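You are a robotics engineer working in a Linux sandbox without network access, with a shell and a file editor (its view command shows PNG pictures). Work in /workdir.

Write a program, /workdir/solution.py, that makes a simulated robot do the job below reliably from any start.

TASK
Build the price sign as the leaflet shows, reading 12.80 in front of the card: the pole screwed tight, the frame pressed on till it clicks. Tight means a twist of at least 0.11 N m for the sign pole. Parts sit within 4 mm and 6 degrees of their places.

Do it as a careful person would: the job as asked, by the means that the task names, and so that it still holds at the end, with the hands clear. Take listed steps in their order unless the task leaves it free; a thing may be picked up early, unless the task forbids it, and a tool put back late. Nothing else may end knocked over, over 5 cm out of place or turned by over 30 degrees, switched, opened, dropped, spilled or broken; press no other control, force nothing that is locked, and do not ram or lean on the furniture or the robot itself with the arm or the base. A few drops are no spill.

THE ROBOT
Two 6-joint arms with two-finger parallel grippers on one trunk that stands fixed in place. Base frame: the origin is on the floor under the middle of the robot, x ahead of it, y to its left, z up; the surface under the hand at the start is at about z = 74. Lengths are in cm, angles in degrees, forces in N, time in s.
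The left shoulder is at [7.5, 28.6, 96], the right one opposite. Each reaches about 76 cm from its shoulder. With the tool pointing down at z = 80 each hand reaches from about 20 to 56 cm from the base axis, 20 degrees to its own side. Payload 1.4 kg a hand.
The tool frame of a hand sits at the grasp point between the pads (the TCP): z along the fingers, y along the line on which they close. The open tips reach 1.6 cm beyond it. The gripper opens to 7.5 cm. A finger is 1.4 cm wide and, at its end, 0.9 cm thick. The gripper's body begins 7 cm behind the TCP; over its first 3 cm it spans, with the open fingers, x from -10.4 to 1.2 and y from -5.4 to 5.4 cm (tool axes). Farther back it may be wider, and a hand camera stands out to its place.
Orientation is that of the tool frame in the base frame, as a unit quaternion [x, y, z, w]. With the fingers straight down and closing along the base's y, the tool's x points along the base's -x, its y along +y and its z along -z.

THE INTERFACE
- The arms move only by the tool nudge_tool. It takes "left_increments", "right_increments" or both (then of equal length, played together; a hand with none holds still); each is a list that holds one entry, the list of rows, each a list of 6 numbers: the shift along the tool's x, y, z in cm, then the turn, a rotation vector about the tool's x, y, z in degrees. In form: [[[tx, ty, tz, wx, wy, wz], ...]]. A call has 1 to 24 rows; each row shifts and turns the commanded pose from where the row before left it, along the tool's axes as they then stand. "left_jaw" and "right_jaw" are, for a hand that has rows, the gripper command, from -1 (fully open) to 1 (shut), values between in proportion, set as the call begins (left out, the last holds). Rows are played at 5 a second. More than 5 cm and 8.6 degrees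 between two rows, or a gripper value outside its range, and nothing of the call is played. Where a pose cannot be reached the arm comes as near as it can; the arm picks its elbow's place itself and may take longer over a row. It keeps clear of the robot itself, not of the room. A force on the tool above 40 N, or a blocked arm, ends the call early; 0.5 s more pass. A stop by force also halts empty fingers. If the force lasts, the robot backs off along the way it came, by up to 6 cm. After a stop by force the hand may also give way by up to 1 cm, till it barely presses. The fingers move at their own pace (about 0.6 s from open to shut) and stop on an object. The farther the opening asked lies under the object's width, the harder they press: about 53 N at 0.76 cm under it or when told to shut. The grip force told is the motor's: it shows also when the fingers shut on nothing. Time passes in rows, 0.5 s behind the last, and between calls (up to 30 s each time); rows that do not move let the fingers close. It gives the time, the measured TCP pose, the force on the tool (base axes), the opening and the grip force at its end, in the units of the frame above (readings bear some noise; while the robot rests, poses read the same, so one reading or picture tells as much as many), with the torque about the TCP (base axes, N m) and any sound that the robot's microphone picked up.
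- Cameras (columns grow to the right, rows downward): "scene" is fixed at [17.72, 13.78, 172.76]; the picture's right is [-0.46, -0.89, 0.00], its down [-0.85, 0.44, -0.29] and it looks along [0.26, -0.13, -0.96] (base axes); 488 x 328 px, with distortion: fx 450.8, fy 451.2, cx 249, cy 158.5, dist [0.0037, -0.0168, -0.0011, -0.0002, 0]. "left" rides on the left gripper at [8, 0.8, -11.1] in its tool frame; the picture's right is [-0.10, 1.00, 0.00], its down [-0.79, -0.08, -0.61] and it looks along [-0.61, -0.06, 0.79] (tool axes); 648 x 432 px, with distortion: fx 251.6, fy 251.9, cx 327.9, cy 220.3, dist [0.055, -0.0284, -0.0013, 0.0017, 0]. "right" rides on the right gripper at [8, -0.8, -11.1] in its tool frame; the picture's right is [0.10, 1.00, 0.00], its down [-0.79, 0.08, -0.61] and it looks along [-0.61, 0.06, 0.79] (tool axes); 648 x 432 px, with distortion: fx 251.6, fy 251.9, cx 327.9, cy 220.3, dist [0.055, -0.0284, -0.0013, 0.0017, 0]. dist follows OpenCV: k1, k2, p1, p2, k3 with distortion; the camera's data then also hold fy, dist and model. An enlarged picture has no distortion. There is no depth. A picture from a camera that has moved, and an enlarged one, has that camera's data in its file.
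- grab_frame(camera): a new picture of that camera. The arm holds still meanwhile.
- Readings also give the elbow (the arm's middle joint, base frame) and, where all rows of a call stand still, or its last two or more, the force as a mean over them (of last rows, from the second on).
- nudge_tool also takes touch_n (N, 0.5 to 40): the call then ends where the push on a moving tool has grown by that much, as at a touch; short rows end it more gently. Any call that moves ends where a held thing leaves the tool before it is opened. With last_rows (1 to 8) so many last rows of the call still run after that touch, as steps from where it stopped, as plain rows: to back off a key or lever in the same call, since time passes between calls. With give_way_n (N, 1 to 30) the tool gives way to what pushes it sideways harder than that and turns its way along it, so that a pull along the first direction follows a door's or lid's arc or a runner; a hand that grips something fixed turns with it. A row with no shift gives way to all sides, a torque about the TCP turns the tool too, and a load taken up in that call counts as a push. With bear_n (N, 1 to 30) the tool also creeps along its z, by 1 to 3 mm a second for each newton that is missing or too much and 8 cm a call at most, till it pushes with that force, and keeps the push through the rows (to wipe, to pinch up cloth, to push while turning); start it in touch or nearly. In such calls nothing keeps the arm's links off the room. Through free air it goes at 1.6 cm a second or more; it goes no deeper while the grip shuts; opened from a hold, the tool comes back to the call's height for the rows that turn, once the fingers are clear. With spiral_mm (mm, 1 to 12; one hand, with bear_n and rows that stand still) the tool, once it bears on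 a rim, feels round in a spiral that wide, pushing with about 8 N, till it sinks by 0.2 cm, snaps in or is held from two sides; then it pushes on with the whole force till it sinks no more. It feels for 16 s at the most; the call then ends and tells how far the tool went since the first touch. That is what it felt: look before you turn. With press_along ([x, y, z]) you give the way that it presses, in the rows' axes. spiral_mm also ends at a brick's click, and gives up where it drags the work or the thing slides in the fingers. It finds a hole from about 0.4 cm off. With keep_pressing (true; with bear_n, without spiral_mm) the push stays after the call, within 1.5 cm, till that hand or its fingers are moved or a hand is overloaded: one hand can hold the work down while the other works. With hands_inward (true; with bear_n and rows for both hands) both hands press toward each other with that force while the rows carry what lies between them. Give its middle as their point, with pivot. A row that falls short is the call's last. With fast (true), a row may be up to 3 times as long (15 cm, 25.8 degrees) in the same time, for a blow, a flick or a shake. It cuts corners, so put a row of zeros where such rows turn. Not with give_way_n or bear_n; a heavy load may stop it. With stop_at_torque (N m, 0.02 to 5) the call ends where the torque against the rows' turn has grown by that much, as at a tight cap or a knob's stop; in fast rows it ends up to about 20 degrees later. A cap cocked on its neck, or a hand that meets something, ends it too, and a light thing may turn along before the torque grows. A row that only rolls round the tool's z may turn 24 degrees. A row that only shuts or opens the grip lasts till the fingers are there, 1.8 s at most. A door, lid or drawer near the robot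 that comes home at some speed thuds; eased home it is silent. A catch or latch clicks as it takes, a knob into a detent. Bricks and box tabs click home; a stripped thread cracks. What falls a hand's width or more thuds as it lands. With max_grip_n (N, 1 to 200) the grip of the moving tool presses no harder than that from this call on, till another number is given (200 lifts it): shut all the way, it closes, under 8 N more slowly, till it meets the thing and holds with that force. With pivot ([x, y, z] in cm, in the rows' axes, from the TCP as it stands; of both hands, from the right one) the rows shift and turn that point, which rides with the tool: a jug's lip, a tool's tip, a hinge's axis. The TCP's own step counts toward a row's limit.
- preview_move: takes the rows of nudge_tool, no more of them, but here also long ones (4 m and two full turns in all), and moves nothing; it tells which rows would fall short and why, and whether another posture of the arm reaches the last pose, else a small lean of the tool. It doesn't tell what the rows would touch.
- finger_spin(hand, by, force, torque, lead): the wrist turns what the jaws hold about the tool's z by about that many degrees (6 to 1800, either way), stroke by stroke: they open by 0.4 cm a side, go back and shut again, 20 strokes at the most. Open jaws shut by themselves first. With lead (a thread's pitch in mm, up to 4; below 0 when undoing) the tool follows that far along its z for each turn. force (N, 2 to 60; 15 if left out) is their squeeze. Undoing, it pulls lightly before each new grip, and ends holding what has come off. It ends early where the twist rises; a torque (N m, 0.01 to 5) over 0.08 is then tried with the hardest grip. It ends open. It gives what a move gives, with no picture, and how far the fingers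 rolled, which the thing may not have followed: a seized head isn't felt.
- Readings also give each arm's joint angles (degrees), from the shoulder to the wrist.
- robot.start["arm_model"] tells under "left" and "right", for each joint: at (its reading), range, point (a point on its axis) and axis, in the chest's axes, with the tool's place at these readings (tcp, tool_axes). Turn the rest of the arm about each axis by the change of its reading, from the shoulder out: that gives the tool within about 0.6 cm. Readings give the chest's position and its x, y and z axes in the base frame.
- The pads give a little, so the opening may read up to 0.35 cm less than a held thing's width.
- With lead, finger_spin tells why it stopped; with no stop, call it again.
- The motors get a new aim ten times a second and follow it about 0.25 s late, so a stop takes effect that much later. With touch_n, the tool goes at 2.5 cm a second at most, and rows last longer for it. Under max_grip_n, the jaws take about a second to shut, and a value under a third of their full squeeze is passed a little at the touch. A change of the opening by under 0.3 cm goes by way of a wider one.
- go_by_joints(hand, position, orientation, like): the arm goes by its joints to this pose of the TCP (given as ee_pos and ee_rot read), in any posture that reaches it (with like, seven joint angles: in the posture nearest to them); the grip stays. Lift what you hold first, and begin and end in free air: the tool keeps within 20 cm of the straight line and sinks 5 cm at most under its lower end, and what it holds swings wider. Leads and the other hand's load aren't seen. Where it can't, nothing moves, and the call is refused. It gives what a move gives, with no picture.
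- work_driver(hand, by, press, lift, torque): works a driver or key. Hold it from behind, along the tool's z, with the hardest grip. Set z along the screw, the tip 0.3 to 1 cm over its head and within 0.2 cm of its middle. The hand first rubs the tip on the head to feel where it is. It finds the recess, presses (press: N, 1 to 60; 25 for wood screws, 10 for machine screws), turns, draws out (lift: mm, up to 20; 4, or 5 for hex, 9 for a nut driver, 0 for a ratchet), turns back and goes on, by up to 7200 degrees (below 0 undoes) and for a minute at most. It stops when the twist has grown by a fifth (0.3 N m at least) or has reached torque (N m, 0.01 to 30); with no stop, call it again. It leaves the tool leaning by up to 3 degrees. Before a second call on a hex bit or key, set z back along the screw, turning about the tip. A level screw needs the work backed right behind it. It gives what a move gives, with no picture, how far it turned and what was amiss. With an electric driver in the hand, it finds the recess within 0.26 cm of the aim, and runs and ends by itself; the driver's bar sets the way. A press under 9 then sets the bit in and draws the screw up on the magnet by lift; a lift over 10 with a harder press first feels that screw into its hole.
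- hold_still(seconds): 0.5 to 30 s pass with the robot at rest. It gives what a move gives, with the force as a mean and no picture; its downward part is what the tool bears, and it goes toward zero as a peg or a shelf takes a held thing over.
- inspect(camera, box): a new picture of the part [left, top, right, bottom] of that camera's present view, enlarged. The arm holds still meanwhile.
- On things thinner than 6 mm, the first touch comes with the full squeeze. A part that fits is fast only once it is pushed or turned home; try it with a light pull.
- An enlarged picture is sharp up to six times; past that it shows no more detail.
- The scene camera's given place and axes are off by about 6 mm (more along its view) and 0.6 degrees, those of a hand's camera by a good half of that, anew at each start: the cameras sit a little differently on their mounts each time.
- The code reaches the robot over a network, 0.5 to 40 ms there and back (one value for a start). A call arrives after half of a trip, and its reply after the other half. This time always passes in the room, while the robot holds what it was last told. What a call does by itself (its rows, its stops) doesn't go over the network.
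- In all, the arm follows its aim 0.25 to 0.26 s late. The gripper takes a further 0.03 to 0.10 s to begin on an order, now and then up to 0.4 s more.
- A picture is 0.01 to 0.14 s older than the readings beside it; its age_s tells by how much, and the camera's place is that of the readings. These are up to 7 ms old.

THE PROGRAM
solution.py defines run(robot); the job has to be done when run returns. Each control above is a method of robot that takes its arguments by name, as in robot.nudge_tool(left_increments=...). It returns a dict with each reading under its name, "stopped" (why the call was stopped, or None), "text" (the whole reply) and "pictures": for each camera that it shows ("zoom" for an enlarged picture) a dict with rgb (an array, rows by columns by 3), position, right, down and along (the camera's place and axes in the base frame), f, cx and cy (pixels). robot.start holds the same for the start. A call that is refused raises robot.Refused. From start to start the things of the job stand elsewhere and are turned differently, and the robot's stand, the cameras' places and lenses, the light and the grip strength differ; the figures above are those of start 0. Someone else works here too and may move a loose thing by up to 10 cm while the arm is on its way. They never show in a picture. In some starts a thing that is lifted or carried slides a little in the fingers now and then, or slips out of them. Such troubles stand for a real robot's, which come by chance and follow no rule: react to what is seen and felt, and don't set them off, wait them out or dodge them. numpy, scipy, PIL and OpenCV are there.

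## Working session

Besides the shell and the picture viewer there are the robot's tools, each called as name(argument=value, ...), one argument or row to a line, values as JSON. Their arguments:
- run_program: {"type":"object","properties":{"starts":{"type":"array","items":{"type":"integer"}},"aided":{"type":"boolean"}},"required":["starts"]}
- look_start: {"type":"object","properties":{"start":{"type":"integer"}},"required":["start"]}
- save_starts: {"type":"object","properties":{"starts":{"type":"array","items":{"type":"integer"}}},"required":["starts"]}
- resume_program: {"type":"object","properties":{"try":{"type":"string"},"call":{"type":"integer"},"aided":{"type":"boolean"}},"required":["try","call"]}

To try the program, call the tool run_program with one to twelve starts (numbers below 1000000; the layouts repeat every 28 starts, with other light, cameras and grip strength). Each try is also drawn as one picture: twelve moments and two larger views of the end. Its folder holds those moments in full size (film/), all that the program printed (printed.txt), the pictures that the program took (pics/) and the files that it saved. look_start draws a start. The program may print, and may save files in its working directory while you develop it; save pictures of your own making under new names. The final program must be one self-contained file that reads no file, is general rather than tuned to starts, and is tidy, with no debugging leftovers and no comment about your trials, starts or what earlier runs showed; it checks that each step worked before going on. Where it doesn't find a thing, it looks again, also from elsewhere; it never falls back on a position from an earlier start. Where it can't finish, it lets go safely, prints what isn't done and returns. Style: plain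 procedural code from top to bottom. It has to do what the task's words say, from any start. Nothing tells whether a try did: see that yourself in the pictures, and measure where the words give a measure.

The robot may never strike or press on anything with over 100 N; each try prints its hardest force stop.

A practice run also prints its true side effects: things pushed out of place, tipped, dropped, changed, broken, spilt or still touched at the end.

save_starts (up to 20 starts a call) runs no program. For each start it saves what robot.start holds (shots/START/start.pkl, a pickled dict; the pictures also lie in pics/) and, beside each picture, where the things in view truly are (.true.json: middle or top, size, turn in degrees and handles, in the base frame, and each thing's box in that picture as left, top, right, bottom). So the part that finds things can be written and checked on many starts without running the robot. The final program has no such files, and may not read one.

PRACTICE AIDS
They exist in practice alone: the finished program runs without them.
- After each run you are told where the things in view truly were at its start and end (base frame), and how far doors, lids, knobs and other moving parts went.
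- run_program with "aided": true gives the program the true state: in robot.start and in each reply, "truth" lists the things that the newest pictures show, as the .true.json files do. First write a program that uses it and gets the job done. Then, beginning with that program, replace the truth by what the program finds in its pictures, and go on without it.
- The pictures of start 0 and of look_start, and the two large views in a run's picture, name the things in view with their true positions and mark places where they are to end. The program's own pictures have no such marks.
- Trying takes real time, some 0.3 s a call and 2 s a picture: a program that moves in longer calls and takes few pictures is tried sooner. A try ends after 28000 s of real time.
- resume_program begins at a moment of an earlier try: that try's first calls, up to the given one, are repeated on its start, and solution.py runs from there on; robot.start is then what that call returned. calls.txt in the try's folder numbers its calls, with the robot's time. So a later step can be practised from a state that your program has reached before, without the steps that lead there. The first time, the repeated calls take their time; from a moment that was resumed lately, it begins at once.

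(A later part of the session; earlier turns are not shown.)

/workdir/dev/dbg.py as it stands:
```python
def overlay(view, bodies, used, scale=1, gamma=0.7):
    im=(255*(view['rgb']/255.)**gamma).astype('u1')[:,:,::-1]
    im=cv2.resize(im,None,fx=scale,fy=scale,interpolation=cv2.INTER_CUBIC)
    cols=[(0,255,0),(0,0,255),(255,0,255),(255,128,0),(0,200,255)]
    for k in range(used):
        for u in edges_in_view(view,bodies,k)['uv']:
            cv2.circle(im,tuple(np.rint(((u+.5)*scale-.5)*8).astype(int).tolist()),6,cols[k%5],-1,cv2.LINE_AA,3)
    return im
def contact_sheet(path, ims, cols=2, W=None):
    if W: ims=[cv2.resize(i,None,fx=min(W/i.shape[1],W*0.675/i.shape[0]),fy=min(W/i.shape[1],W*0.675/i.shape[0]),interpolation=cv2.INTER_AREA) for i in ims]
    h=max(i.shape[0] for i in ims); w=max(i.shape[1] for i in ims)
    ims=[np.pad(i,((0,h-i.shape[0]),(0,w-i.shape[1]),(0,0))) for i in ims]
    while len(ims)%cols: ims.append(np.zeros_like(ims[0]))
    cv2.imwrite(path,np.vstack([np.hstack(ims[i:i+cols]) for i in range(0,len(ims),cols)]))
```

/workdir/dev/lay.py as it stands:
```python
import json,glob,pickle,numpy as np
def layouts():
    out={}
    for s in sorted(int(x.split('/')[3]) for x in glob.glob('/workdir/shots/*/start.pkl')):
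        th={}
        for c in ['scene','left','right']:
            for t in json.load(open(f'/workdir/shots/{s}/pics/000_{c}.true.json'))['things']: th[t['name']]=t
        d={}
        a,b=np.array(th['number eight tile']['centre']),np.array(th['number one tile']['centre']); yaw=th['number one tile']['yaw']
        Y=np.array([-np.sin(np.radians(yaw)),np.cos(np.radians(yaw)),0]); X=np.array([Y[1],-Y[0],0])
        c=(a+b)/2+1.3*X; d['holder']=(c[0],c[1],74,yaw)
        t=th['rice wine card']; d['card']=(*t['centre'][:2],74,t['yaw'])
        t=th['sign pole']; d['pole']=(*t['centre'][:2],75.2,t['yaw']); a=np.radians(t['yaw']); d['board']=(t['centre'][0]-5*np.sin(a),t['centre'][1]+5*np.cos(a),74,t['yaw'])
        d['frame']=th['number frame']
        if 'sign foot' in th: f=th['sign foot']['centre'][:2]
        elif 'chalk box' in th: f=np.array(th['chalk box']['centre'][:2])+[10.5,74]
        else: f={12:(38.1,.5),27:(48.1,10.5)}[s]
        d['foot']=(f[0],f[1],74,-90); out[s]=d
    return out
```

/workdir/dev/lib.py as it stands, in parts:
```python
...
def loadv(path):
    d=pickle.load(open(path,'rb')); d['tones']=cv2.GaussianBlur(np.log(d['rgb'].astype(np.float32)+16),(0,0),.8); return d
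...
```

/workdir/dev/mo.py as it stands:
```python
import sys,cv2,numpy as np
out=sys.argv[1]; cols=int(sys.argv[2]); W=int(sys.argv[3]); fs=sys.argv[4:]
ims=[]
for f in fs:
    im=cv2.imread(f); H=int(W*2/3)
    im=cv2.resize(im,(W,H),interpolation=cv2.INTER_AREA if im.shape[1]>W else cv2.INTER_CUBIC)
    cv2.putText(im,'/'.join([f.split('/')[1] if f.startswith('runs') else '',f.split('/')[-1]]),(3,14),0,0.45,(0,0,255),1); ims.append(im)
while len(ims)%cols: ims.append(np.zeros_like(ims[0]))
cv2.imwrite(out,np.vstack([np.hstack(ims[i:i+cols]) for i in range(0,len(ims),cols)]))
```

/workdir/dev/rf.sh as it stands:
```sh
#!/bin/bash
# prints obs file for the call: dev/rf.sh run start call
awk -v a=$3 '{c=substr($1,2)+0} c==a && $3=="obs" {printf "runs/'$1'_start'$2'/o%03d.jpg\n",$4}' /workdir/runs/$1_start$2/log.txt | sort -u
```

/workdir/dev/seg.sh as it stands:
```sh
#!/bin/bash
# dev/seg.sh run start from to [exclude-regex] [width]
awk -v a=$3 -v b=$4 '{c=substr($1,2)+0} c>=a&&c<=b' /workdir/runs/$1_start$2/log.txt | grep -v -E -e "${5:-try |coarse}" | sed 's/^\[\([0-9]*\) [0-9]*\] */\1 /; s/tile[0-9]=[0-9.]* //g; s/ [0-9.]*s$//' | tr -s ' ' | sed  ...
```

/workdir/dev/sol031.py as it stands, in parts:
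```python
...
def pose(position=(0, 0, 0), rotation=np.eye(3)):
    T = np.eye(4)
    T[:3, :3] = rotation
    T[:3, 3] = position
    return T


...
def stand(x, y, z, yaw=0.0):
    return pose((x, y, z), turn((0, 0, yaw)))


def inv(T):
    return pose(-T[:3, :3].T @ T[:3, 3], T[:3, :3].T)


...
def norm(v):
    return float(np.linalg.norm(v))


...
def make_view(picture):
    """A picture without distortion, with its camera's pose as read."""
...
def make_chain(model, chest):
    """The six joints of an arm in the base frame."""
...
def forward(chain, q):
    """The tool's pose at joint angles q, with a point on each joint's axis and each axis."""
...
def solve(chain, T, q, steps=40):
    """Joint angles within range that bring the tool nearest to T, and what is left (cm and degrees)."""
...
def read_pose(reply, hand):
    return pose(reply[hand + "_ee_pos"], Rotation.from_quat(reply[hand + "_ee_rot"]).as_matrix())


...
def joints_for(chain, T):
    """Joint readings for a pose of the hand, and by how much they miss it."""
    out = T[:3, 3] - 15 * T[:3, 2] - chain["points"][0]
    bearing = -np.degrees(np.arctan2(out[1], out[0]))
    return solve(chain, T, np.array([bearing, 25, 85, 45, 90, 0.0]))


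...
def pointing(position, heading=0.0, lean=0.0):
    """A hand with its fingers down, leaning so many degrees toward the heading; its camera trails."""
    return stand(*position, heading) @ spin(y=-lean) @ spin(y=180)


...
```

View /workdir/dev/a.png

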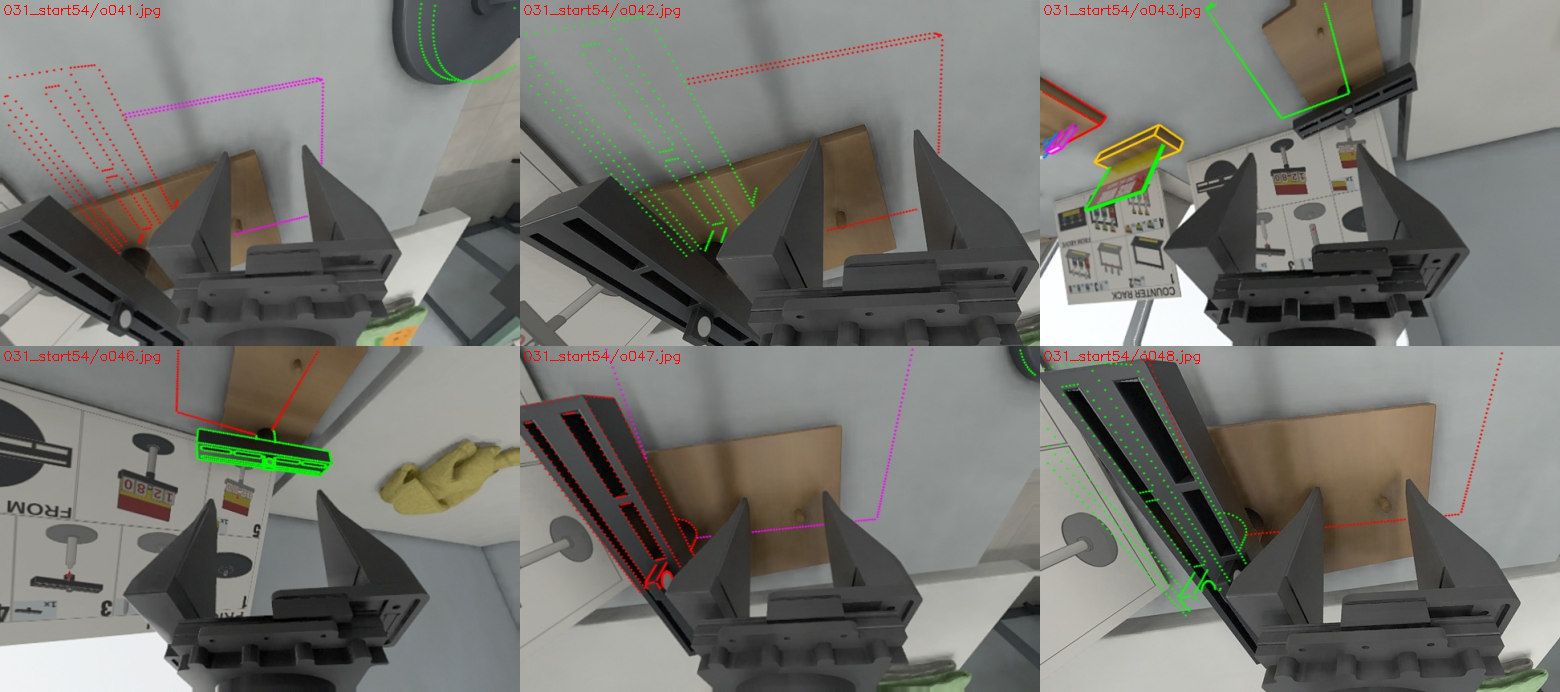

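```bash
cd /workdir; tail -c 2500 runs/031_start54/printed.txt; python3 - <<'E'
import json,glob
for s in (26,3,10):
    t=json.load(open(glob.glob(f'shots/{s}/pics/*scene*.true.json')[0]))
    print(s,type(t))
    for x in (t if isinstance(t,list) else t.get('things',t)):
        if 'tile' in x['name'] and 'holder' not in x['name']: continue
        print('  ',{k:v for k,v in x.items() if k in('name','centre','size','yaw')})
E
```

```text
Not done: frame, tile 1, tile 2, tile 8, tile 0, card, final check
26 <class 'dict'>
   {'name': 'rice wine card', 'centre': [60.5, -22.4, 80.5], 'size': [16.4, 0.3, 12.0], 'yaw': -87.0}
   {'name': 'sign pole', 'centre': [50.4, 13.6, 80.4], 'size': [2.2, 2.2, 10.5], 'yaw': -88.0}
   {'name': 'number frame', 'centre': [59.9, 14.0, 78.2], 'size': [17.6, 3.0, 6.1], 'yaw': -88.0}
   {'name': 'folded t-shirt', 'centre': [34.0, 57.0, 77.1], 'size': [18.9, 22.9, 2.1], 'yaw': -89.0}
   {'name': 'display hook', 'centre': [39.4, -55.1, 78.7], 'size': [2.6, 7.8, 5.1], 'yaw': -90.0}
   {'name': 'folded t-shirt', 'centre': [35.0, 57.4, 75.0], 'size': [18.9, 22.9, 2.1], 'yaw': -91.0}
   {'name': 'display hook', 'centre': [39.4, -60.5, 78.7], 'size': [2.6, 7.8, 5.1], 'yaw': -90.0}
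   {'name': 'hook holder', 'centre': [41.4, -60.5, 76.8], 'size': [16.0, 7.5, 5.6], 'yaw': -90.0}
   {'name': 'display hook', 'centre': [39.4, -65.9, 78.7], 'size': [2.6, 7.8, 5.1], 'yaw': -90.0}
   {'name': 'chalk box', 'centre': [37.6, -78.5, 79.3], 'size': [5.0, 2.2, 10.6], 'yaw': -95.0}
3 <class 'dict'>
   {'name': 'rice wine card', 'centre': [57.7, -16.8, 80.5], 'size': [16.4, 0.3, 12.0], 'yaw': -100.0}
   {'name': 'sign pole', 'centre': [44.4, 27.7, 80.4], 'size': [2.2, 2.2, 10.5], 'yaw': -91.0}
   {'name': 'number frame', 'centre': [57.0, 27.4, 78.2], 'size': [17.6, 3.0, 6.1], 'yaw': -127.0}
   {'name': 'display hook', 'centre': [39.4, -50.9, 78.7], 'size': [2.6, 7.8, 5.1], 'yaw': -90.0}
   {'name': 'display hook', 'centre': [39.4, -45.5, 78.7], 'size': [2.6, 7.8, 5.1], 'yaw': -90.0}
   {'name': 'chalk box', 'centre': [37.6, -63.5, 79.3], 'size': [5.0, 2.2, 10.6], 'yaw': -95.0}
   {'name': 'display hook', 'centre': [39.4, -40.1, 78.7], 'size': [2.6, 7.8, 5.1], 'yaw': -90.0}
   {'name': 'hook holder', 'centre': [41.4, -45.5, 76.8], 'size': [16.0, 7.5, 5.6], 'yaw': -90.0}
   {'name': 'paper clip box', 'centre': [38.6, -72.5, 78.4], 'size': [5.2, 2.2, 8.8], 'yaw': -87.0}
   {'name': 'counter rack', 'centre': [56.9, -65.5, 83.5], 'size': [31.0, 13.5, 19.1], 'yaw': -90.0}
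   {'name': 'crayon box', 'centre': [39.1, -81.5, 79.7], 'size': [5.4, 1.8, 11.4], 'yaw': -84.0}
   {'name': 'folded t-shirt', 'centre': [34.0, 72.0, 77.1], 'size': [18.9, 22.9, 2.1], 'yaw': -89.0}
10 <class 'dict'>
   {'name': 'rice wine card', 'centre': [43.6, -25.6, 80.5], 'size': [16.4, 0.3, 12.0], 'yaw': -89.0}
   {'name': 'sign pole', 'centre': [33.2, 21.1, 80.4], 'size': [2.2, 2.2, 10.5], 'yaw': -112.0}
   {'name': 'number frame', 'centre': [42.0, 17.5, 78.2], 'size': [17.6, 3.0, 6.1], 'yaw': -112.0}
   {'name': 'display hook', 'centre': [24.4, -50.1, 78.7], 'size': [2.6, 7.8, 5.1], 'yaw': -90.0}
   {'name': 'display hook', 'centre': [24.4, -55.5, 78.7], 'size': [2.6, 7.8, 5.1], 'yaw': -90.0}
   {'name': 'display hook', 'centre': [24.4, -60.9, 78.7], 'size': [2.6, 7.8, 5.1], 'yaw': -90.0}
   {'name': 'hook holder', 'centre': [26.4, -55.5, 76.8], 'size': [16.0, 7.5, 5.6], 'yaw': -90.0}
   {'name': 'sign foot', 'centre': [33.1, 0.5, 75.6], 'size': [12.0, 12.0, 3.2], 'yaw': -90.0}
   {'name': 'peg board', 'centre': [37.9, 19.2, 75.2], 'size': [12.0, 17.0, 2.4], 'yaw': -112.0}
   {'name': 'chalk box', 'centre': [22.6, -73.5, 79.3], 'size': [5.0, 2.2, 10.6], 'yaw': -95.0}
```

```bash
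cd /workdir; cat src/c_fit.py | head -50; python3 - <<'E'
import pickle,cv2,numpy as np
np.set_printoptions(precision=1,suppress=True)
for n in (41,42,43,44,45,46,47,48):
    v=pickle.load(open('runs/031_start54/v%03d.pkl'%n,'rb')); print(n,v['cam'][:3,3],v['cam'][:3,2].round(2),v['f'],v['rgb'].shape)
ims=[]
for n in (43,46):
    v=pickle.load(open('runs/031_start54/v%03d.pkl'%n,'rb')); ims.append(v['rgb'][:,:,::-1])
a=cv2.imread('runs/031_start54/film/08_346s.png'); print(a.shape)
a=cv2.resize(a,(648,int(648*a.shape[0]/a.shape[1])))
top=np.hstack(ims); 
b=cv2.imread('runs/031_start54/film/10_538s.png'); b=cv2.resize(b,(648,a.shape[0]))
cv2.imwrite('dev/a.png',np.vstack([top,np.hstack([a,b])]))
E
```

```text
# ---------------------------------------------------------------- fitting shapes to pictures

def make_view(picture):
    """A picture without distortion, with its camera's pose as read."""
    rgb = np.ascontiguousarray(picture["rgb"])
    f, cx, cy = picture["f"], picture["cx"], picture["cy"]
    if picture.get("dist") is not None:
        given = np.array([[f, 0, cx], [0, picture["fy"], cy], [0, 0, 1]])
        wanted = np.array([[f, 0, cx], [0, f, cy], [0, 0, 1]])
        maps = cv2.initUndistortRectifyMap(given, np.array(picture["dist"], float), None, wanted,
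                                           rgb.shape[1::-1], cv2.CV_32FC1)
        rgb = cv2.remap(rgb, *maps, cv2.INTER_LINEAR, borderMode=cv2.BORDER_REPLICATE)
    u, _, v = np.linalg.svd(np.c_[picture["right"], picture["down"], picture["along"]])
    tones = cv2.GaussianBlur(np.log(rgb.astype(np.float32) + 16), (0, 0), 0.8)
    return {"rgb": rgb, "tones": tones, "f": f, "centre": np.array([cx, cy], float),
            "size": np.array(rgb.shape[1::-1]), "read": pose(picture["position"], u @ v)}


def project(view, points):
    """Pixels of points given in the camera's frame."""
    return points[..., :2] / np.maximum(points[..., 2:], 0.5) * view["f"] + view["centre"]


def pixels_at(image, uv):
    uv = uv.astype(np.float32)
    return cv2.remap(image, uv[..., 0], uv[..., 1], cv2.INTER_LINEAR, borderMode=cv2.BORDER_REPLICATE)


def unhidden(points, bodies, own=None):
    """Which points (camera frame) no body hides. A body is a shape and its pose in the camera's frame."""
    keep = np.ones(len(points), bool)
    for k, (shape, T) in enumerate(bodies):
        back = inv(T)
        local = apply(back, points)
        for solid in shape["solids"]:
            if keep.any():
                keep[keep] = ~hidden(local[keep], back[:3, 3], solid, 0.03 if k == own else -0.03)
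    return keep


def in_picture(view, points):
    uv = project(view, points)
    return (points[..., 2] > 3) & (uv > 4).all(-1) & (uv < view["size"] - 5).all(-1)


def edges_in_view(view, bodies, k):
    """The edge samples of body k that show, and how far each moves across itself when the body is nudged."""
    shape, T = bodies[k]
    R = T[:3, :3]
41 [52.1  5.6 88.8] [-0.1  0.5 -0.8] 251.6 (432, 648, 3)
42 [52.   5.5 88.7] [-0.1  0.6 -0.8] 317.4 (436, 648, 3)
43 [ 40.8  20.2 102.6] [ 0.8 -0.3 -0.5] 251.6 (432, 648, 3)
44 [41.8 24.2 99.1] [ 0.9 -0.2 -0.4] 251.6 (432, 648, 3)
45 [43.5 23.9 96.1] [ 0.9 -0.2 -0.4] 251.6 (432, 648, 3)
46 [42.5  9.7 96.8] [ 0.8  0.4 -0.4] 251.6 (432, 648, 3)
47 [55.6 11.4 89.6] [-0.1  0.5 -0.9] 251.6 (432, 648, 3)
48 [55.5 11.  88.8] [-0.1  0.5 -0.8] 289.8 (436, 648, 3)
(400, 640, 3)
```

View /workdir/dev/a.png

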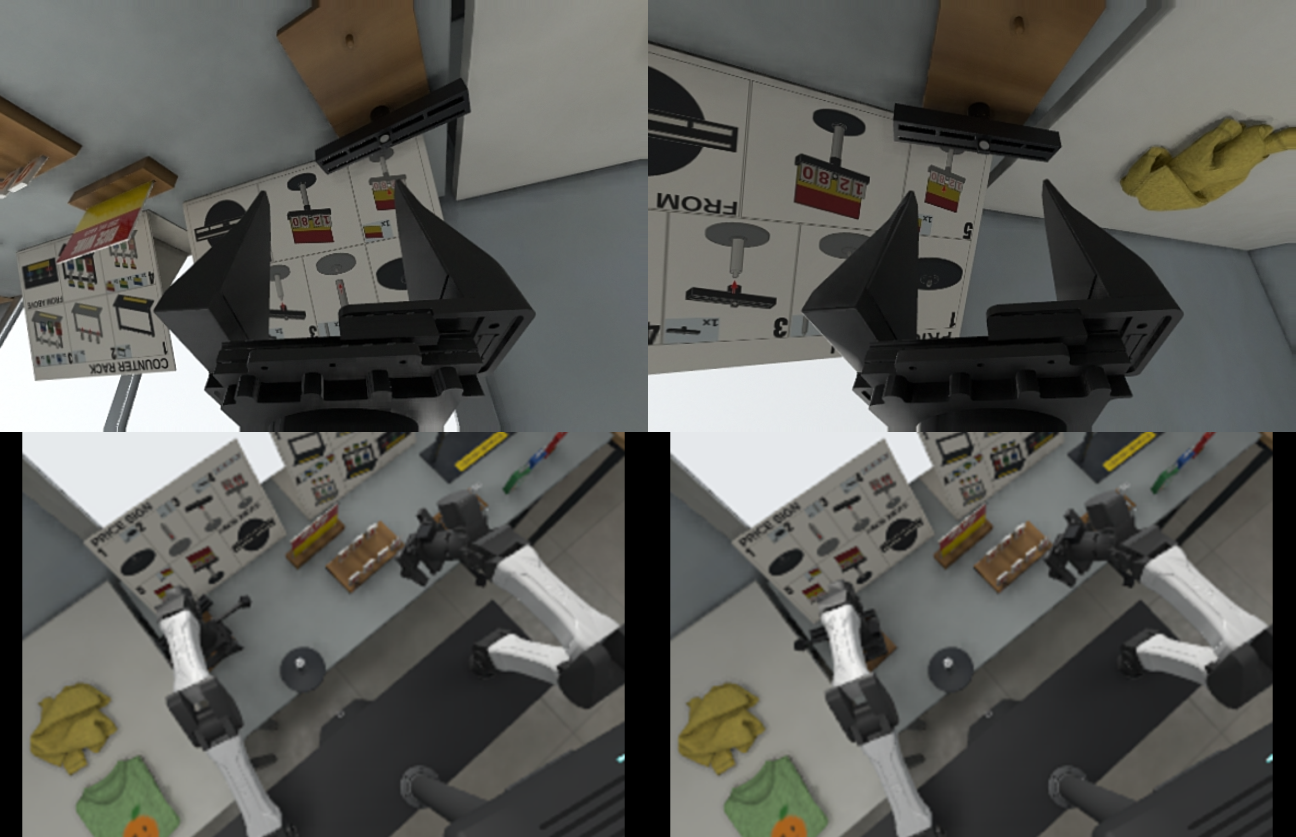

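```bash
cd /workdir; python3 - <<'E'
import pickle,numpy as np
np.set_printoptions(precision=1,suppress=True)
V={n:pickle.load(open('runs/031_start54/v%03d.pkl'%n,'rb')) for n in (43,46)}
def ray(n,uv):
    v=V[n]; d=v['cam'][:3,:3]@np.r_[(np.array(uv)-v['centre'])/v['f'],1]; return v['cam'][:3,3],d/np.linalg.norm(d)
P=[]
for a,b in (((302,181),(191,122)),((281,273),(89,236)),((335,263),(197,245)),((311,215),(183,180)),((288,316),(83,295))):
    A=np.zeros((3,3));B=np.zeros(3)
    for o,d in (ray(43,a),ray(46,b)):
        M=np.eye(3)-np.outer(d,d);A+=M;B+=M@o
    p=np.linalg.solve(A,B); P.append(p); print(p,[np.linalg.norm(np.cross(p-o,d)).round(2) for o,d in (ray(43,a),ray(46,b))])
P=np.array(P); c=P.mean(0); n=np.linalg.svd(P-c)[2][2]; print(n.round(2))
for uv in ((421,136),(184,199)):
    o,d=ray(43,uv); print(o+d*((c-o)@n)/(d@n), o+d*(74-o[2])/d[2])
E
python3 dev/lay.py 2>&1 | head -40
```

```text
[68.1  5.7 76.3] [np.float64(0.07), np.float64(0.07)]
[77.3 -3.2 87.2] [np.float64(0.24), np.float64(0.24)]
[75.8  7.6 87.9] [np.float64(0.19), np.float64(0.19)]
[70.9  5.7 81.6] [np.float64(0.51), np.float64(0.51)]
[81.9 -3.9 93.3] [np.float64(0.06), np.float64(0.06)]
[-0.8 -0.2  0.6]
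[65.1 23.8 77.8] [68.8 24.4 74. ]
[ 69.  -22.4  70.2] [ 65.7 -17.5  74. ]
```

```bash
cd /workdir; ls runs/031_start54/pics | sed -n '76,100p' | tr '\n' ' '; cat dev/lib.py | head -30; python3 - <<'E'
import pickle
s=pickle.load(open('/workdir/shots/26/start.pkl','rb'))
print(s['arm_model']['left']['range'], s['arm_model']['left']['at']); print(s['chest position'], s['arm_model']['left']['point'])
E
```

```text
152_left.png 166_left.json 166_left.png 183_left.json 183_left.png 196_left.json 196_left.png 208_left.json 208_left.png 222_left.json 222_left.png 223_zoom.json 223_zoom.png 229_left.json 229_left.png 237_zoom.json 237_zoom.png 241_left.json 241_left.png 245_left.json 245_left.png 248_left.json 248_left.png 249_zoom.json 249_zoom.png import pickle,glob,json,time,sys,os
for f in sorted(glob.glob('/workdir/src/*.py'))+['/workdir/dev/dbg.py']: exec(compile(open(f).read(),f,'exec'))
np.set_printoptions(precision=2,suppress=True,linewidth=200)
def loadv(path):
    d=pickle.load(open(path,'rb')); d['tones']=cv2.GaussianBlur(np.log(d['rgb'].astype(np.float32)+16),(0,0),.8); return d
def bundle(build,p0,sp,items,stages=(8,6,4,3,3),sg=(1,1,1,5,5,5)):
    """items: dicts view, T (camera frame), others [(shape,T)]"""
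    p=np.array(p0,float); n=len(p); sg=np.array(sg,float)
    for far in stages:
        sh=build(p); shd=[build(p+1e-5*e) for e in np.eye(n)]; data=[]
        for i,it in enumerate(items):
            v,T=it['view'],it['T']; e=edges_in_view(v,[(sh,T)]+it['others'],0)
            if not len(e['uv']): continue
            eye=inv(T)[:3,3]; base=shown_edges(sh,eye); idx=np.abs(base[None,:,:3]-e['points'][:,None]).sum(2).argmin(1)
            Jp=np.zeros((len(idx),n))
            for j,s in enumerate(shd):
                b=shown_edges(s,eye)
                if b.shape==base.shape: Jp[:,j]=(e['rate'][:,:3]*(b[idx,:3]-base[idx,:3])).sum(1)*1e5
            G,S=edge_profiles(v,e['uv'],e['normal'],e['sign'],far); data.append((i,np.c_[Jp,e['rate']],G,S,e['weight']))
        N=n+6*len(items); x=np.zeros(N); prior=np.r_[sp,np.tile(sg,len(items))]; cur=np.r_[p-p0,np.zeros(N-n)]
        for sigma in np.geomspace(max(1,far/2.5),max(1,far/6),6):
            H=np.diag(1/prior**2); b=-(cur+x)/prior**2; tot=hit=0; rs=[]
            for i,J,G,S,W in data:
                ix=np.r_[np.arange(n),n+6*i+np.arange(6)]
                miss=S-(J@x[ix])[:,None]; like=G*np.exp(-.5*(miss/sigma)**2); t=like.sum(1)
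                tr=W*t/(t+.15)/sigma**2*.25; r=(like*miss).sum(1)/(t+1e-9)
                H[np.ix_(ix,ix)]+=(J*tr[:,None]).T@J; b[ix]+=J.T@(tr*r); tot+=W.sum(); hit+=(W*like.max(1)).sum(); rs.append(r[t>.3]); items[i]['m']=(W*like.max(1)).sum()/W.sum()
            x+=np.linalg.solve(H,b)
        p=p+x[:n]
        for i,it in enumerate(items): it['T']=nudged(it['T'],x[n+6*i:n+6*i+6])
[[-148.0, 173.0], [-88.0, 118.0], [0.0, 0.0], [2.0, 175.0], [-88.0, 88.0], [2.0, 178.0], [-118.0, 118.0]] [-20.2, 6.09, 0.0, 103.7, 70.15, 90.9, -19.92]
[-0.0, -0.01, 96.02] [[6.0, 30.0, -4.09], [7.88, 30.69, 0.0], [7.88, 30.69, 0.0], [10.51, 31.66, 26.25], [34.05, 40.32, 23.6], [37.76, 41.69, 16.2], [34.04, 40.38, 12.67]]
```

```bash
cd /workdir; cat > dev/t41.py <<'E'
exec(open('/workdir/dev/lib.py').read())
d=sys.argv[1]; lo,hi=int(sys.argv[2]),int(sys.argv[3]); lay=int(sys.argv[4])
s=pickle.load(open(f'/workdir/shots/{lay}/start.pkl','rb'))
chain=make_chain(s['arm_model']['left'],pose(s["chest position"], np.array(s["chest axes"], float).T))
mount=inv(read_pose(s,'left'))@make_view(s['pictures']['left'])['read']
for f in sorted(glob.glob(d+'/pics/*left.json')):
    k=int(os.path.basename(f)[:3])
    if not lo<=k<=hi: continue
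    j=json.load(open(f)); u,_,v=np.linalg.svd(np.c_[j['right'],j['down'],j['along']])
    T=pose(j['position'],u@v)@inv(mount); print(k,T[:3,3],T[:3,2],T[:3,0],joints_for(chain,T))
for x in (56,58,60,62,64):
    for y in (14,20):
        T=stand(x,y,83.6,-88)@pointing((0,0,0),0); U=stand(x,y,83.6,-88)@pointing((0,0,0),180)
        print(x,y,joints_for(chain,T),joints_for(chain,U))
E
python3 dev/t41.py runs/031_start54 190 300 26
```

```text
196 [34.32  3.99 84.09] [-0.07 -0.01 -1.  ] [-0.59 -0.81  0.05] (array([34.75, 32.96, 94.95, 54.97, 87.12, 88.7 ]), 2.977988543846078e-05)
208 [34.12  3.88 83.92] [-0.07 -0.01 -1.  ] [-0.59 -0.81  0.05] (array([34.98, 33.13, 95.15, 54.8 , 86.98, 88.68]), 2.97638834096963e-05)
222 [34.17  4.36 88.16] [-0.08 -0.   -1.  ] [-0.16  0.99  0.01] (array([ 44.82,  37.78,  76.96,  68.43,  86.83, -36.22]), 1.0535817733611097e-05)
229 [51.45 12.7  77.58] [-0.29 -0.12 -0.95] [ 0.04 -0.99  0.11] (array([ 12.29,  79.63,  25.82,  88.  ,  79.6 , 102.29]), 0.8473171602406517)
241 [52.66 16.4  94.59] [ 0.27 -0.12 -0.95] [-0.92  0.25 -0.3 ] (array([15.45, 45.47, 48.46, 68.82, 87.7 ,  0.08]), 0.0004517585319712143)
245 [55.06 21.16 92.88] [ 0.44 -0.12 -0.89] [-0.88  0.14 -0.46] (array([ 9.39, 36.06, 70.25, 46.4 , 87.58,  0.04]), 0.00020498378209472015)
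248 [56.82 20.9  89.96] [ 0.45 -0.12 -0.89] [-0.88  0.14 -0.46] (array([ 9.37, 41.29, 68.25, 43.17, 87.6 ,  0.03]), 0.0006020070641577208)
252 [55.07 15.31 90.72] [ 0.39  0.22 -0.89] [-0.78 -0.44 -0.45] (array([ 19.68,  46.74,  55.98,  58.92, 109.97,  46.  ]), 0.0019341646635431626)
257 [55.25 17.22 77.82] [-0.19 -0.2  -0.96] [ 0.14 -0.97  0.18] (array([  5.68,  81.19,  21.97,  86.74,  77.4 , 101.4 ]), 0.002927228519568014)
271 [51.96 21.73 91.97] [ 0.41 -0.08 -0.91] [-0.89  0.15 -0.42] (array([10.04, 30.74, 80.08, 44.18, 89.66,  0.31]), 0.0014509029079696428)
275 [52.78 20.41 92.66] [ 0.43 -0.09 -0.9 ] [-0.88  0.18 -0.44] (array([11.47, 32.3 , 76.3 , 45.58, 89.73,  0.13]), 0.0028670902743281545)
278 [54.53 20.1  89.24] [ 0.42 -0.09 -0.9 ] [-0.89  0.18 -0.43] (array([11.42, 38.21, 74.47, 42.04, 89.76,  0.11]), 0.00026536862373891353)
282 [52.75 14.78 89.64] [ 0.37  0.25 -0.89] [-0.8  -0.41 -0.45] (array([ 21.79,  43.87,  63.21,  57.29, 111.88,  46.73]), 0.0009388914768478024)
286 [52.96 17.3  77.93] [-0.23 -0.18 -0.96] [-0.12 -0.97  0.21] (array([ 6.12, 80.4 , 23.96, 88.  , 78.53, 86.66]), 0.0923721607041907)
56 14 (array([ 22.14,  83.05,   2.  ,  88.  ,  90.03, -66.01]), 2.2920403324651337) (array([ 13.1 ,  65.13,  37.46,  77.4 ,  90.  , 105.1 ]), 0.0012208092301769216)
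56 20 (array([ 16.01,  73.14,  21.59,  85.26,  90.  , -71.99]), 0.001591369269611803) (array([ 6.41, 60.45, 46.5 , 73.04, 90.  , 98.41]), 0.0004000205865990312)
58 14 (array([ 21.38,  83.36,   2.  ,  88.  ,  90.05, -66.9 ]), 2.3332651985207704) (array([ 12.61,  72.75,  22.63,  83.87,  89.97, 104.74]), 0.6766841650459304)
58 20 (array([ 15.44,  83.05,   2.  ,  88.  ,  90.03, -72.71]), 2.2961982615149097) (array([ 6.16, 72.56, 22.76, 84.67, 90.  , 98.16]), 0.0012830235406268745)
60 14 (array([ 20.67,  83.7 ,   2.  ,  88.  ,  90.06, -67.75]), 3.645058169315055) (array([ 12.15,  83.26,   2.  ,  88.  ,  89.96, 104.36]), 2.0351991585714733)
60 20 (array([ 14.9 ,  83.38,   2.  ,  88.  ,  90.05, -73.39]), 2.337532631186304) (array([ 5.93, 68.88, 30.99, 77.91, 89.96, 98.15]), 1.5811293067511736)
62 14 (array([ 20.  ,  71.82,  27.  ,  75.78,  90.08, -68.56]), 5.611029241265755) (array([ 11.72,  82.25,   4.9 ,  88.  ,  89.93, 104.08]), 3.094996697480826)
62 20 (array([ 14.4 ,  83.74,   2.  ,  88.  ,  90.07, -74.03]), 3.727821013689256) (array([ 5.71, 82.04,  4.94, 88.  , 89.94, 98.01]), 2.334144241328751)
64 14 (array([ 19.42,  67.05,  36.65,  67.01,  90.21, -70.21]), 6.813284198916693) (array([ 11.33,  84.03,   2.  ,  88.  ,  89.92, 103.83]), 4.646105017860547)
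64 20 (array([ 13.94,  84.09,   2.  ,  88.  ,  90.09, -74.64]), 5.536021557085432) (array([ 5.51, 83.84,  2.  , 88.  , 89.92, 97.96]), 3.832130290697704)
```

```bash
cd /workdir; dev/seg.sh 031 46 188 250 'try |coarse' 150 | head -50; echo; dev/seg.sh 031 53 160 232 'try |coarse|obs ' 130
```

```text
191 obs 39 l f252 foot=.87 frame=.84 board=.94 pole=.69 rack=.96
192 obs 40 r f1135 foot=.76 frame=.67 board=.90 pole=.74
192 in place pole ['0.69 .82', '0.74 .76']
192 STEP screw_pole True
192 pick frame [. . 3.9] [. . -1.]
196 obs 41 l f252 frame=.10 board=.12
196 REFIT frame .10 .30 [. . . . . .]
196 REFIT board .12 .19 [. . . . . .]
200 nudge_tool {} | STOP stopped in row 2 (left hand): the force on the tool passed its limit at 40 N (the readings are from after the stop); the comm
203 obs 42 l f300 frame=.09 board=.22
203 REFIT frame .09 .15 [. . . . . .]
203 REFIT board .22 .63 [1.41 -.28 . -. -. -.33]
203 in place frame ['0.10 .10', '0.08 .08']
203 FIND AGAIN frame frame
207 obs 43 l f252 board=.39 rack=.92 easel=.86 card=.79
207 REFIT board .39 .66 [-1.14 .34 -. -. . 1.37]
210 obs 44 l f252 frame=.67 board=.80 rack=.93 easel=.87 card=.78
213 obs 45 l f252 frame=.70 board=.75 rack=.97 easel=.88 card=.64
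217 obs 46 l f252 frame=.71 board=.87
217 STEP press_frame False
217 pick frame [. .2 6.15] [-. -.74 -.67]
220 obs 47 l f252 frame=.65 board=.71 rack=.96 easel=.88 card=.86
223 obs 48 l f545 frame=.70 board=.73
223 in place frame ['0.65 .65', '0.70 .70']
224 down frame 2.5 [.16 .05 .49 .13 -.54 .05]
225 down frame 0 [1.04 .06 2.06 .06 -2.67 -.34]
227 FIND AGAIN frame frame
230 obs 49 l f252 board=.73 rack=.93 easel=.88 card=.84
233 obs 50 l f252 frame=.65 board=.78 rack=.93 easel=.88 card=.78
236 obs 51 l f252 frame=.63 board=.76 easel=.87 card=.70
240 obs 52 l f252 frame=.66 board=.86
240 STEP press_frame False
240 pick frame [. .08 6.27] [-. -.64 -.77]
243 obs 53 l f252 frame=.64 board=.70 rack=.96 easel=.85 card=.87
247 obs 54 l f531 frame=.67 board=.71 easel=.75 card=.72
247 in place frame ['0.64 .64', '0.67 .67']
248 down frame 2.5 [.3 .01 .74 .21 -.72 .06]
250 down frame 0 [.05 -.03 .04 -.13 .17 -.07]

161 REFIT board .47 .64 [.05 -.27 . -. . -1.]
161 in place frame ['0.77 .77', '0.72 .72']
162 down frame 2.5 [.45 -.05 .82 -.15 -1.4 .5]
164 down frame 0 [-.07 .05 -.02 .17 -.03 .01]
168 gap frame 2.07
181 REFIT board .18 .72 [.01 .85 -. . . 3.27]
181 STEP press_frame False
181 pick frame [-. -1.61 6.12] [. .77 -.64]
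184 nudge_tool {} | the left forearm leant on something, up to 13 N ['the left forearm leant on something, up to 13 N']
185 hold_still {'seconds': .5} | the left forearm leant on something, up to 12 N ['the left forearm leant on something, up to 12 N
186 REFIT frame .59 .59 [-.04 .02 -.02 -.05 .01 .06]
187 nudge_tool {} | the left forearm leant on something, up to 9 N ['the left forearm leant on something, up to 9 N']
188 nudge_tool {} | the left forearm leant on something, up to 12 N ['the left forearm leant on something, up to 12 N']
189 nudge_tool {} | the left forearm leant on something, up to 17 N ['the left forearm leant on something, up to 17 N']
190 nudge_tool {} | the left forearm leant on something, up to 17 N ['the left forearm leant on something, up to 17 N']
191 nudge_tool {} | the left forearm leant on something, up to 16 N ['the left forearm leant on something, up to 16 N']
192 hold_still {'seconds': .5} | the left forearm leant on something, up to 15 N ['the left forearm leant on something, up to 15 N
193 in place frame ['0.59 .59', '0.76 .76']
194 nudge_tool {} | the left forearm leant on something, up to 25 N ['the left forearm leant on something, up to 25 N']
194 down frame 2.5 [.4 -.28 1.93 -1.07 -1.61 .23]
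195 nudge_tool {} | the left forearm leant on something, up to 28 N ['the left forearm leant on something, up to 28 N']
196 nudge_tool {} | the left forearm leant on something, up to 28 N ['the left forearm leant on something, up to 28 N']
196 FIND AGAIN frame frame
209 REFIT frame .59 .60 [-.03 -.06 .05 .01 .12 .03]
222 STEP press_frame False
222 pick frame [-. -1.78 5.86] [. .91 -.42]
229 in place frame ['0.64 .64', '0.72 .72']
230 down frame 2.5 [. -.05 .43 -.12 -.24 -.26]
231 down frame 0 [.12 -.05 .34 -.03 -.18 -.18]
```

```bash
cd /workdir; python3 dev/t41.py runs/031_start46 215 240 18 | head -8; grep -l -E "leant|ram" runs/02[4-9]_*/log.txt runs/03*/log.txt 2>/dev/null | while read f; do echo $f $(grep -c leant $f) $(grep -o -E "the (left|right) [a-z ]* leant on [a-z ]*" $f | sort | uniq -c); done; sed -n '183,197p' runs/031_start53/calls.txt | tr '\n' ';'; ls runs/031_start53/film runs/031_start46/film | tr '\n' ' '; python3 dev/mo.py dev/a.png 3 520 $(dev/rf.sh 031 46 196) $(dev/rf.sh 031 46 203) $(dev/rf.sh 031 46 210|head -1) $(dev/rf.sh 031 53 181|head -1) $(dev/rf.sh 031 53 186|head -1) $(dev/rf.sh 031 53 229|head -1)
```

```text
221 [36.96 20.65 88.6 ] [-0.07  0.04 -1.  ] [-0.5   0.86  0.07] (array([ 21.96,  25.88,  95.21,  63.53,  90.69, -37.83]), 6.858282434173244e-05)
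227 [57.74 31.95 77.83] [-0.15  0.03 -0.99] [ 0.47  0.88 -0.05] (array([   2.66,   81.94,   17.07,   88.  ,   91.28, -115.59]), 0.808308475744915)
239 [51.67 31.61 93.51] [ 0.26  0.02 -0.97] [-0.97 -0.01 -0.26] (array([-1.63, 38.56, 62.46, 63.8 , 90.72, -1.27]), 0.0005501559862858057)
56 14 (array([ 22.15,  83.03,   2.  ,  88.  ,  90.03, -66.  ]), 2.296892596022702) (array([ 13.1 ,  65.21,  37.27,  77.51,  90.  , 105.1 ]), 0.0011893015878175063)
56 20 (array([ 16.02,  73.21,  21.42,  85.36,  90.  , -71.98]), 0.0017631052893680515) (array([ 6.41, 60.5 , 46.37, 73.12, 90.  , 98.41]), 0.0004051874507669491)
58 14 (array([ 21.39,  83.34,   2.  ,  88.  ,  90.04, -66.89]), 2.3383404554249214) (array([ 12.61,  72.58,  22.94,  83.72,  89.97, 104.74]), 0.702346003346812)
58 20 (array([ 15.45,  83.04,   2.  ,  88.  ,  90.03, -72.7 ]), 2.3017211225850978) (array([ 6.17, 72.79, 22.26, 84.94, 90.  , 98.16]), 0.0016824858814776889)
60 14 (array([ 20.68,  83.69,   2.  ,  88.  ,  90.06, -67.74]), 3.6484404698168023) (array([ 12.15,  83.25,   2.  ,  88.  ,  89.96, 104.37]), 2.040783649805962)
runs/024_start13/log.txt 0
runs/024_start6/log.txt 0
runs/025_start21/log.txt 0
runs/026_start28/log.txt 0
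runs/026_start29/log.txt 0
runs/026_start30/log.txt 0
runs/026_start31/log.txt 0
runs/026_start35/log.txt 0
runs/026_start36/log.txt 0
runs/026_start38/log.txt 0
runs/026_start46/log.txt 0
runs/027_start33/log.txt 0
runs/027_start35/log.txt 0
runs/027_start37/log.txt 0
runs/027_start39/log.txt 0
runs/027_start40/log.txt 0
runs/027_start42/log.txt 0
runs/027_start43/log.txt 0
runs/027_start44/log.txt 0
runs/027_start45/log.txt 0
runs/027_start46/log.txt 0
runs/031_start42/log.txt 0
runs/031_start46/log.txt 0
runs/031_start47/log.txt 0
runs/031_start48/log.txt 0
runs/031_start50/log.txt 0
runs/031_start51/log.txt 0
runs/031_start52/log.txt 0
runs/031_start53/log.txt 11 22 the left forearm leant on something
runs/031_start54/log.txt 0
runs/031_start55/log.txt 0
183 303.3 s nudge_tool;184 304.2 s nudge_tool;185 305.2 s hold_still;186 305.3 s grab_frame;187 306.5 s nudge_tool;188 307.5 s nudge_tool;189 308.2 s nudge_tool;190 308.9 s nudge_tool;191 309.7 s nudge_tool;192 310.7 s hold_still;193 310.8 s inspect;194 312.1 s nudge_tool;195 312.9 s nudge_tool;196 314.8 s nudge_tool;197 318.5 s nudge_tool;runs/031_start46/film: 00_0s.png 01_25s.png 02_64s.png 03_123s.png 04_157s.png 05_199s.png 06_280s.png 07_352s.png 08_440s.png 09_546s.png 10_747s.png 11_843s.png  runs/031_start53/film: 00_0s.png 01_36s.png 02_64s.png 03_105s.png 04_152s.png 05_194s.png 06_271s.png 07_337s.png 08_465s.png 09_636s.png 10_707s.png 11_788s.png 
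```

View /workdir/dev/a.png

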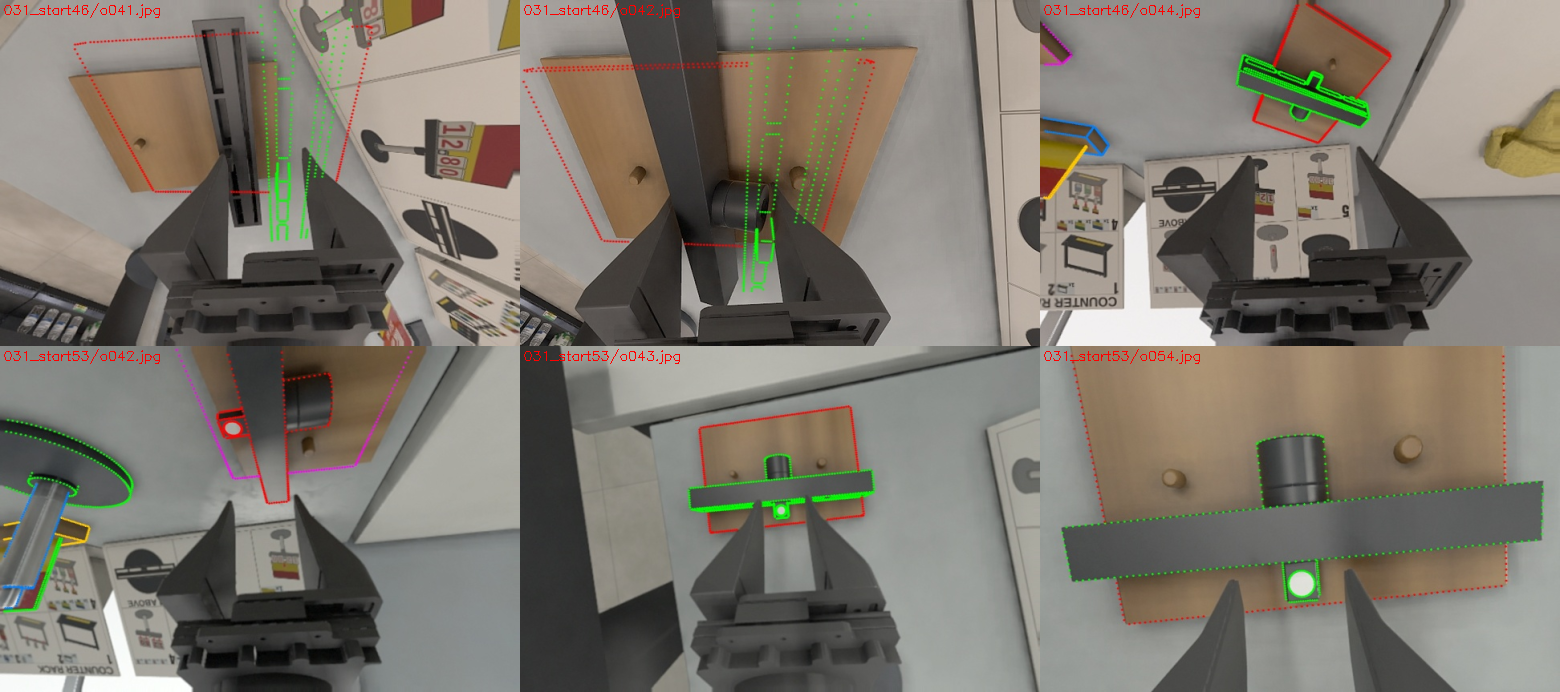

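```bash
cd /workdir; python3 - <<'E'
exec(open('/workdir/dev/lib.py').read())
s=pickle.load(open('/workdir/shots/25/start.pkl','rb'))
chain=make_chain(s['arm_model']['left'],pose(s["chest position"], np.array(s["chest axes"], float).T))
mount=inv(read_pose(s,'left'))@make_view(s['pictures']['left'])['read']
for n in (43,44,53,54):
    v=loadv('runs/031_start53/v%03d.pkl'%n); T=v['cam']@inv(mount)
    q,m=joints_for(chain,T); print(n,T[:3,3],T[:3,2],q,m); print(forward(chain,q)[1][2:].round(1).tolist())
print({k:p[:3,3].round(1).tolist() for k,p in ((k,v['cam']@p) for k,p in v['poses'].items()) if k in('foot','frame','board','right','pole')})
t=json.load(open(glob.glob('shots/25/pics/*scene*.true.json')[0]))
for x in t.get('things',[]): 
    if 'tile' not in x['name']: print(x['name'],x['centre'],x['size'])
E
python3 dev/mo.py dev/a.png 3 520 runs/031_start53/film/00_0s.png runs/031_start53/film/06_271s.png runs/031_start53/film/07_337s.png
```

```text
43 [34.22 18.18 83.72] [ 0.06  0.63 -0.78] [ 43.58  43.02  96.6   66.87 119.58 -44.42] 7.384619425334197e-05
[[20.5, 16.2, 115.3], [35.3, 2.1, 100.5], [35.5, 1.9, 92.1], [33.1, 6.6, 91.2]]
44 [34.15 18.17 83.41] [ 0.07  0.61 -0.79] [ 43.55  42.66  97.54  65.35 119.42 -43.77] 4.923651401378105e-05
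[[20.4, 16.3, 115.4], [35.1, 2.3, 100.4], [35.4, 2.0, 92.1], [33.1, 6.7, 91.0]]
53 [34.19 18.55 83.  ] [ 0.03  0.4  -0.92] [ 38.89  32.57 106.39  54.76 109.07 -53.87] 3.248325287186966e-05
[[18.6, 19.8, 118.3], [34.7, 6.9, 103.7], [36.3, 5.6, 95.6], [33.4, 9.4, 93.3]]
54 [33.77 18.85 83.31] [ 0.02  0.41 -0.91] [ 39.06  32.21 106.66  55.92 109.39 -53.08] 3.5723063494298825e-05
[[18.5, 19.9, 118.3], [34.5, 6.9, 103.8], [36.0, 5.6, 95.7], [33.1, 9.5, 93.5]]
{'frame': [34.3, 24.6, 76.6], 'board': [34.3, 23.9, 74.0], 'right': [30.7, -32.9, 99.0], 'foot': [37.5, -0.1, 74.0], 'pole': [37.6, -0.1, 76.1]}
rice wine card [48.3, -20.5, 80.5] [16.4, 0.3, 12.0]
sign pole [29.8, 24.1, 80.4] [2.2, 2.2, 10.5]
number frame [49.3, 21.7, 75.5] [17.6, 3.0, 6.1]
card holder [48.4, -20.5, 75.2] [18.5, 5.0, 2.5]
sign foot [38.1, 0.5, 75.6] [12.0, 12.0, 3.2]
peg board [34.8, 23.6, 75.2] [12.0, 17.0, 2.4]
display hook [29.4, -50.1, 78.7] [2.6, 7.8, 5.1]
display hook [29.4, -55.5, 78.7] [2.6, 7.8, 5.1]
```

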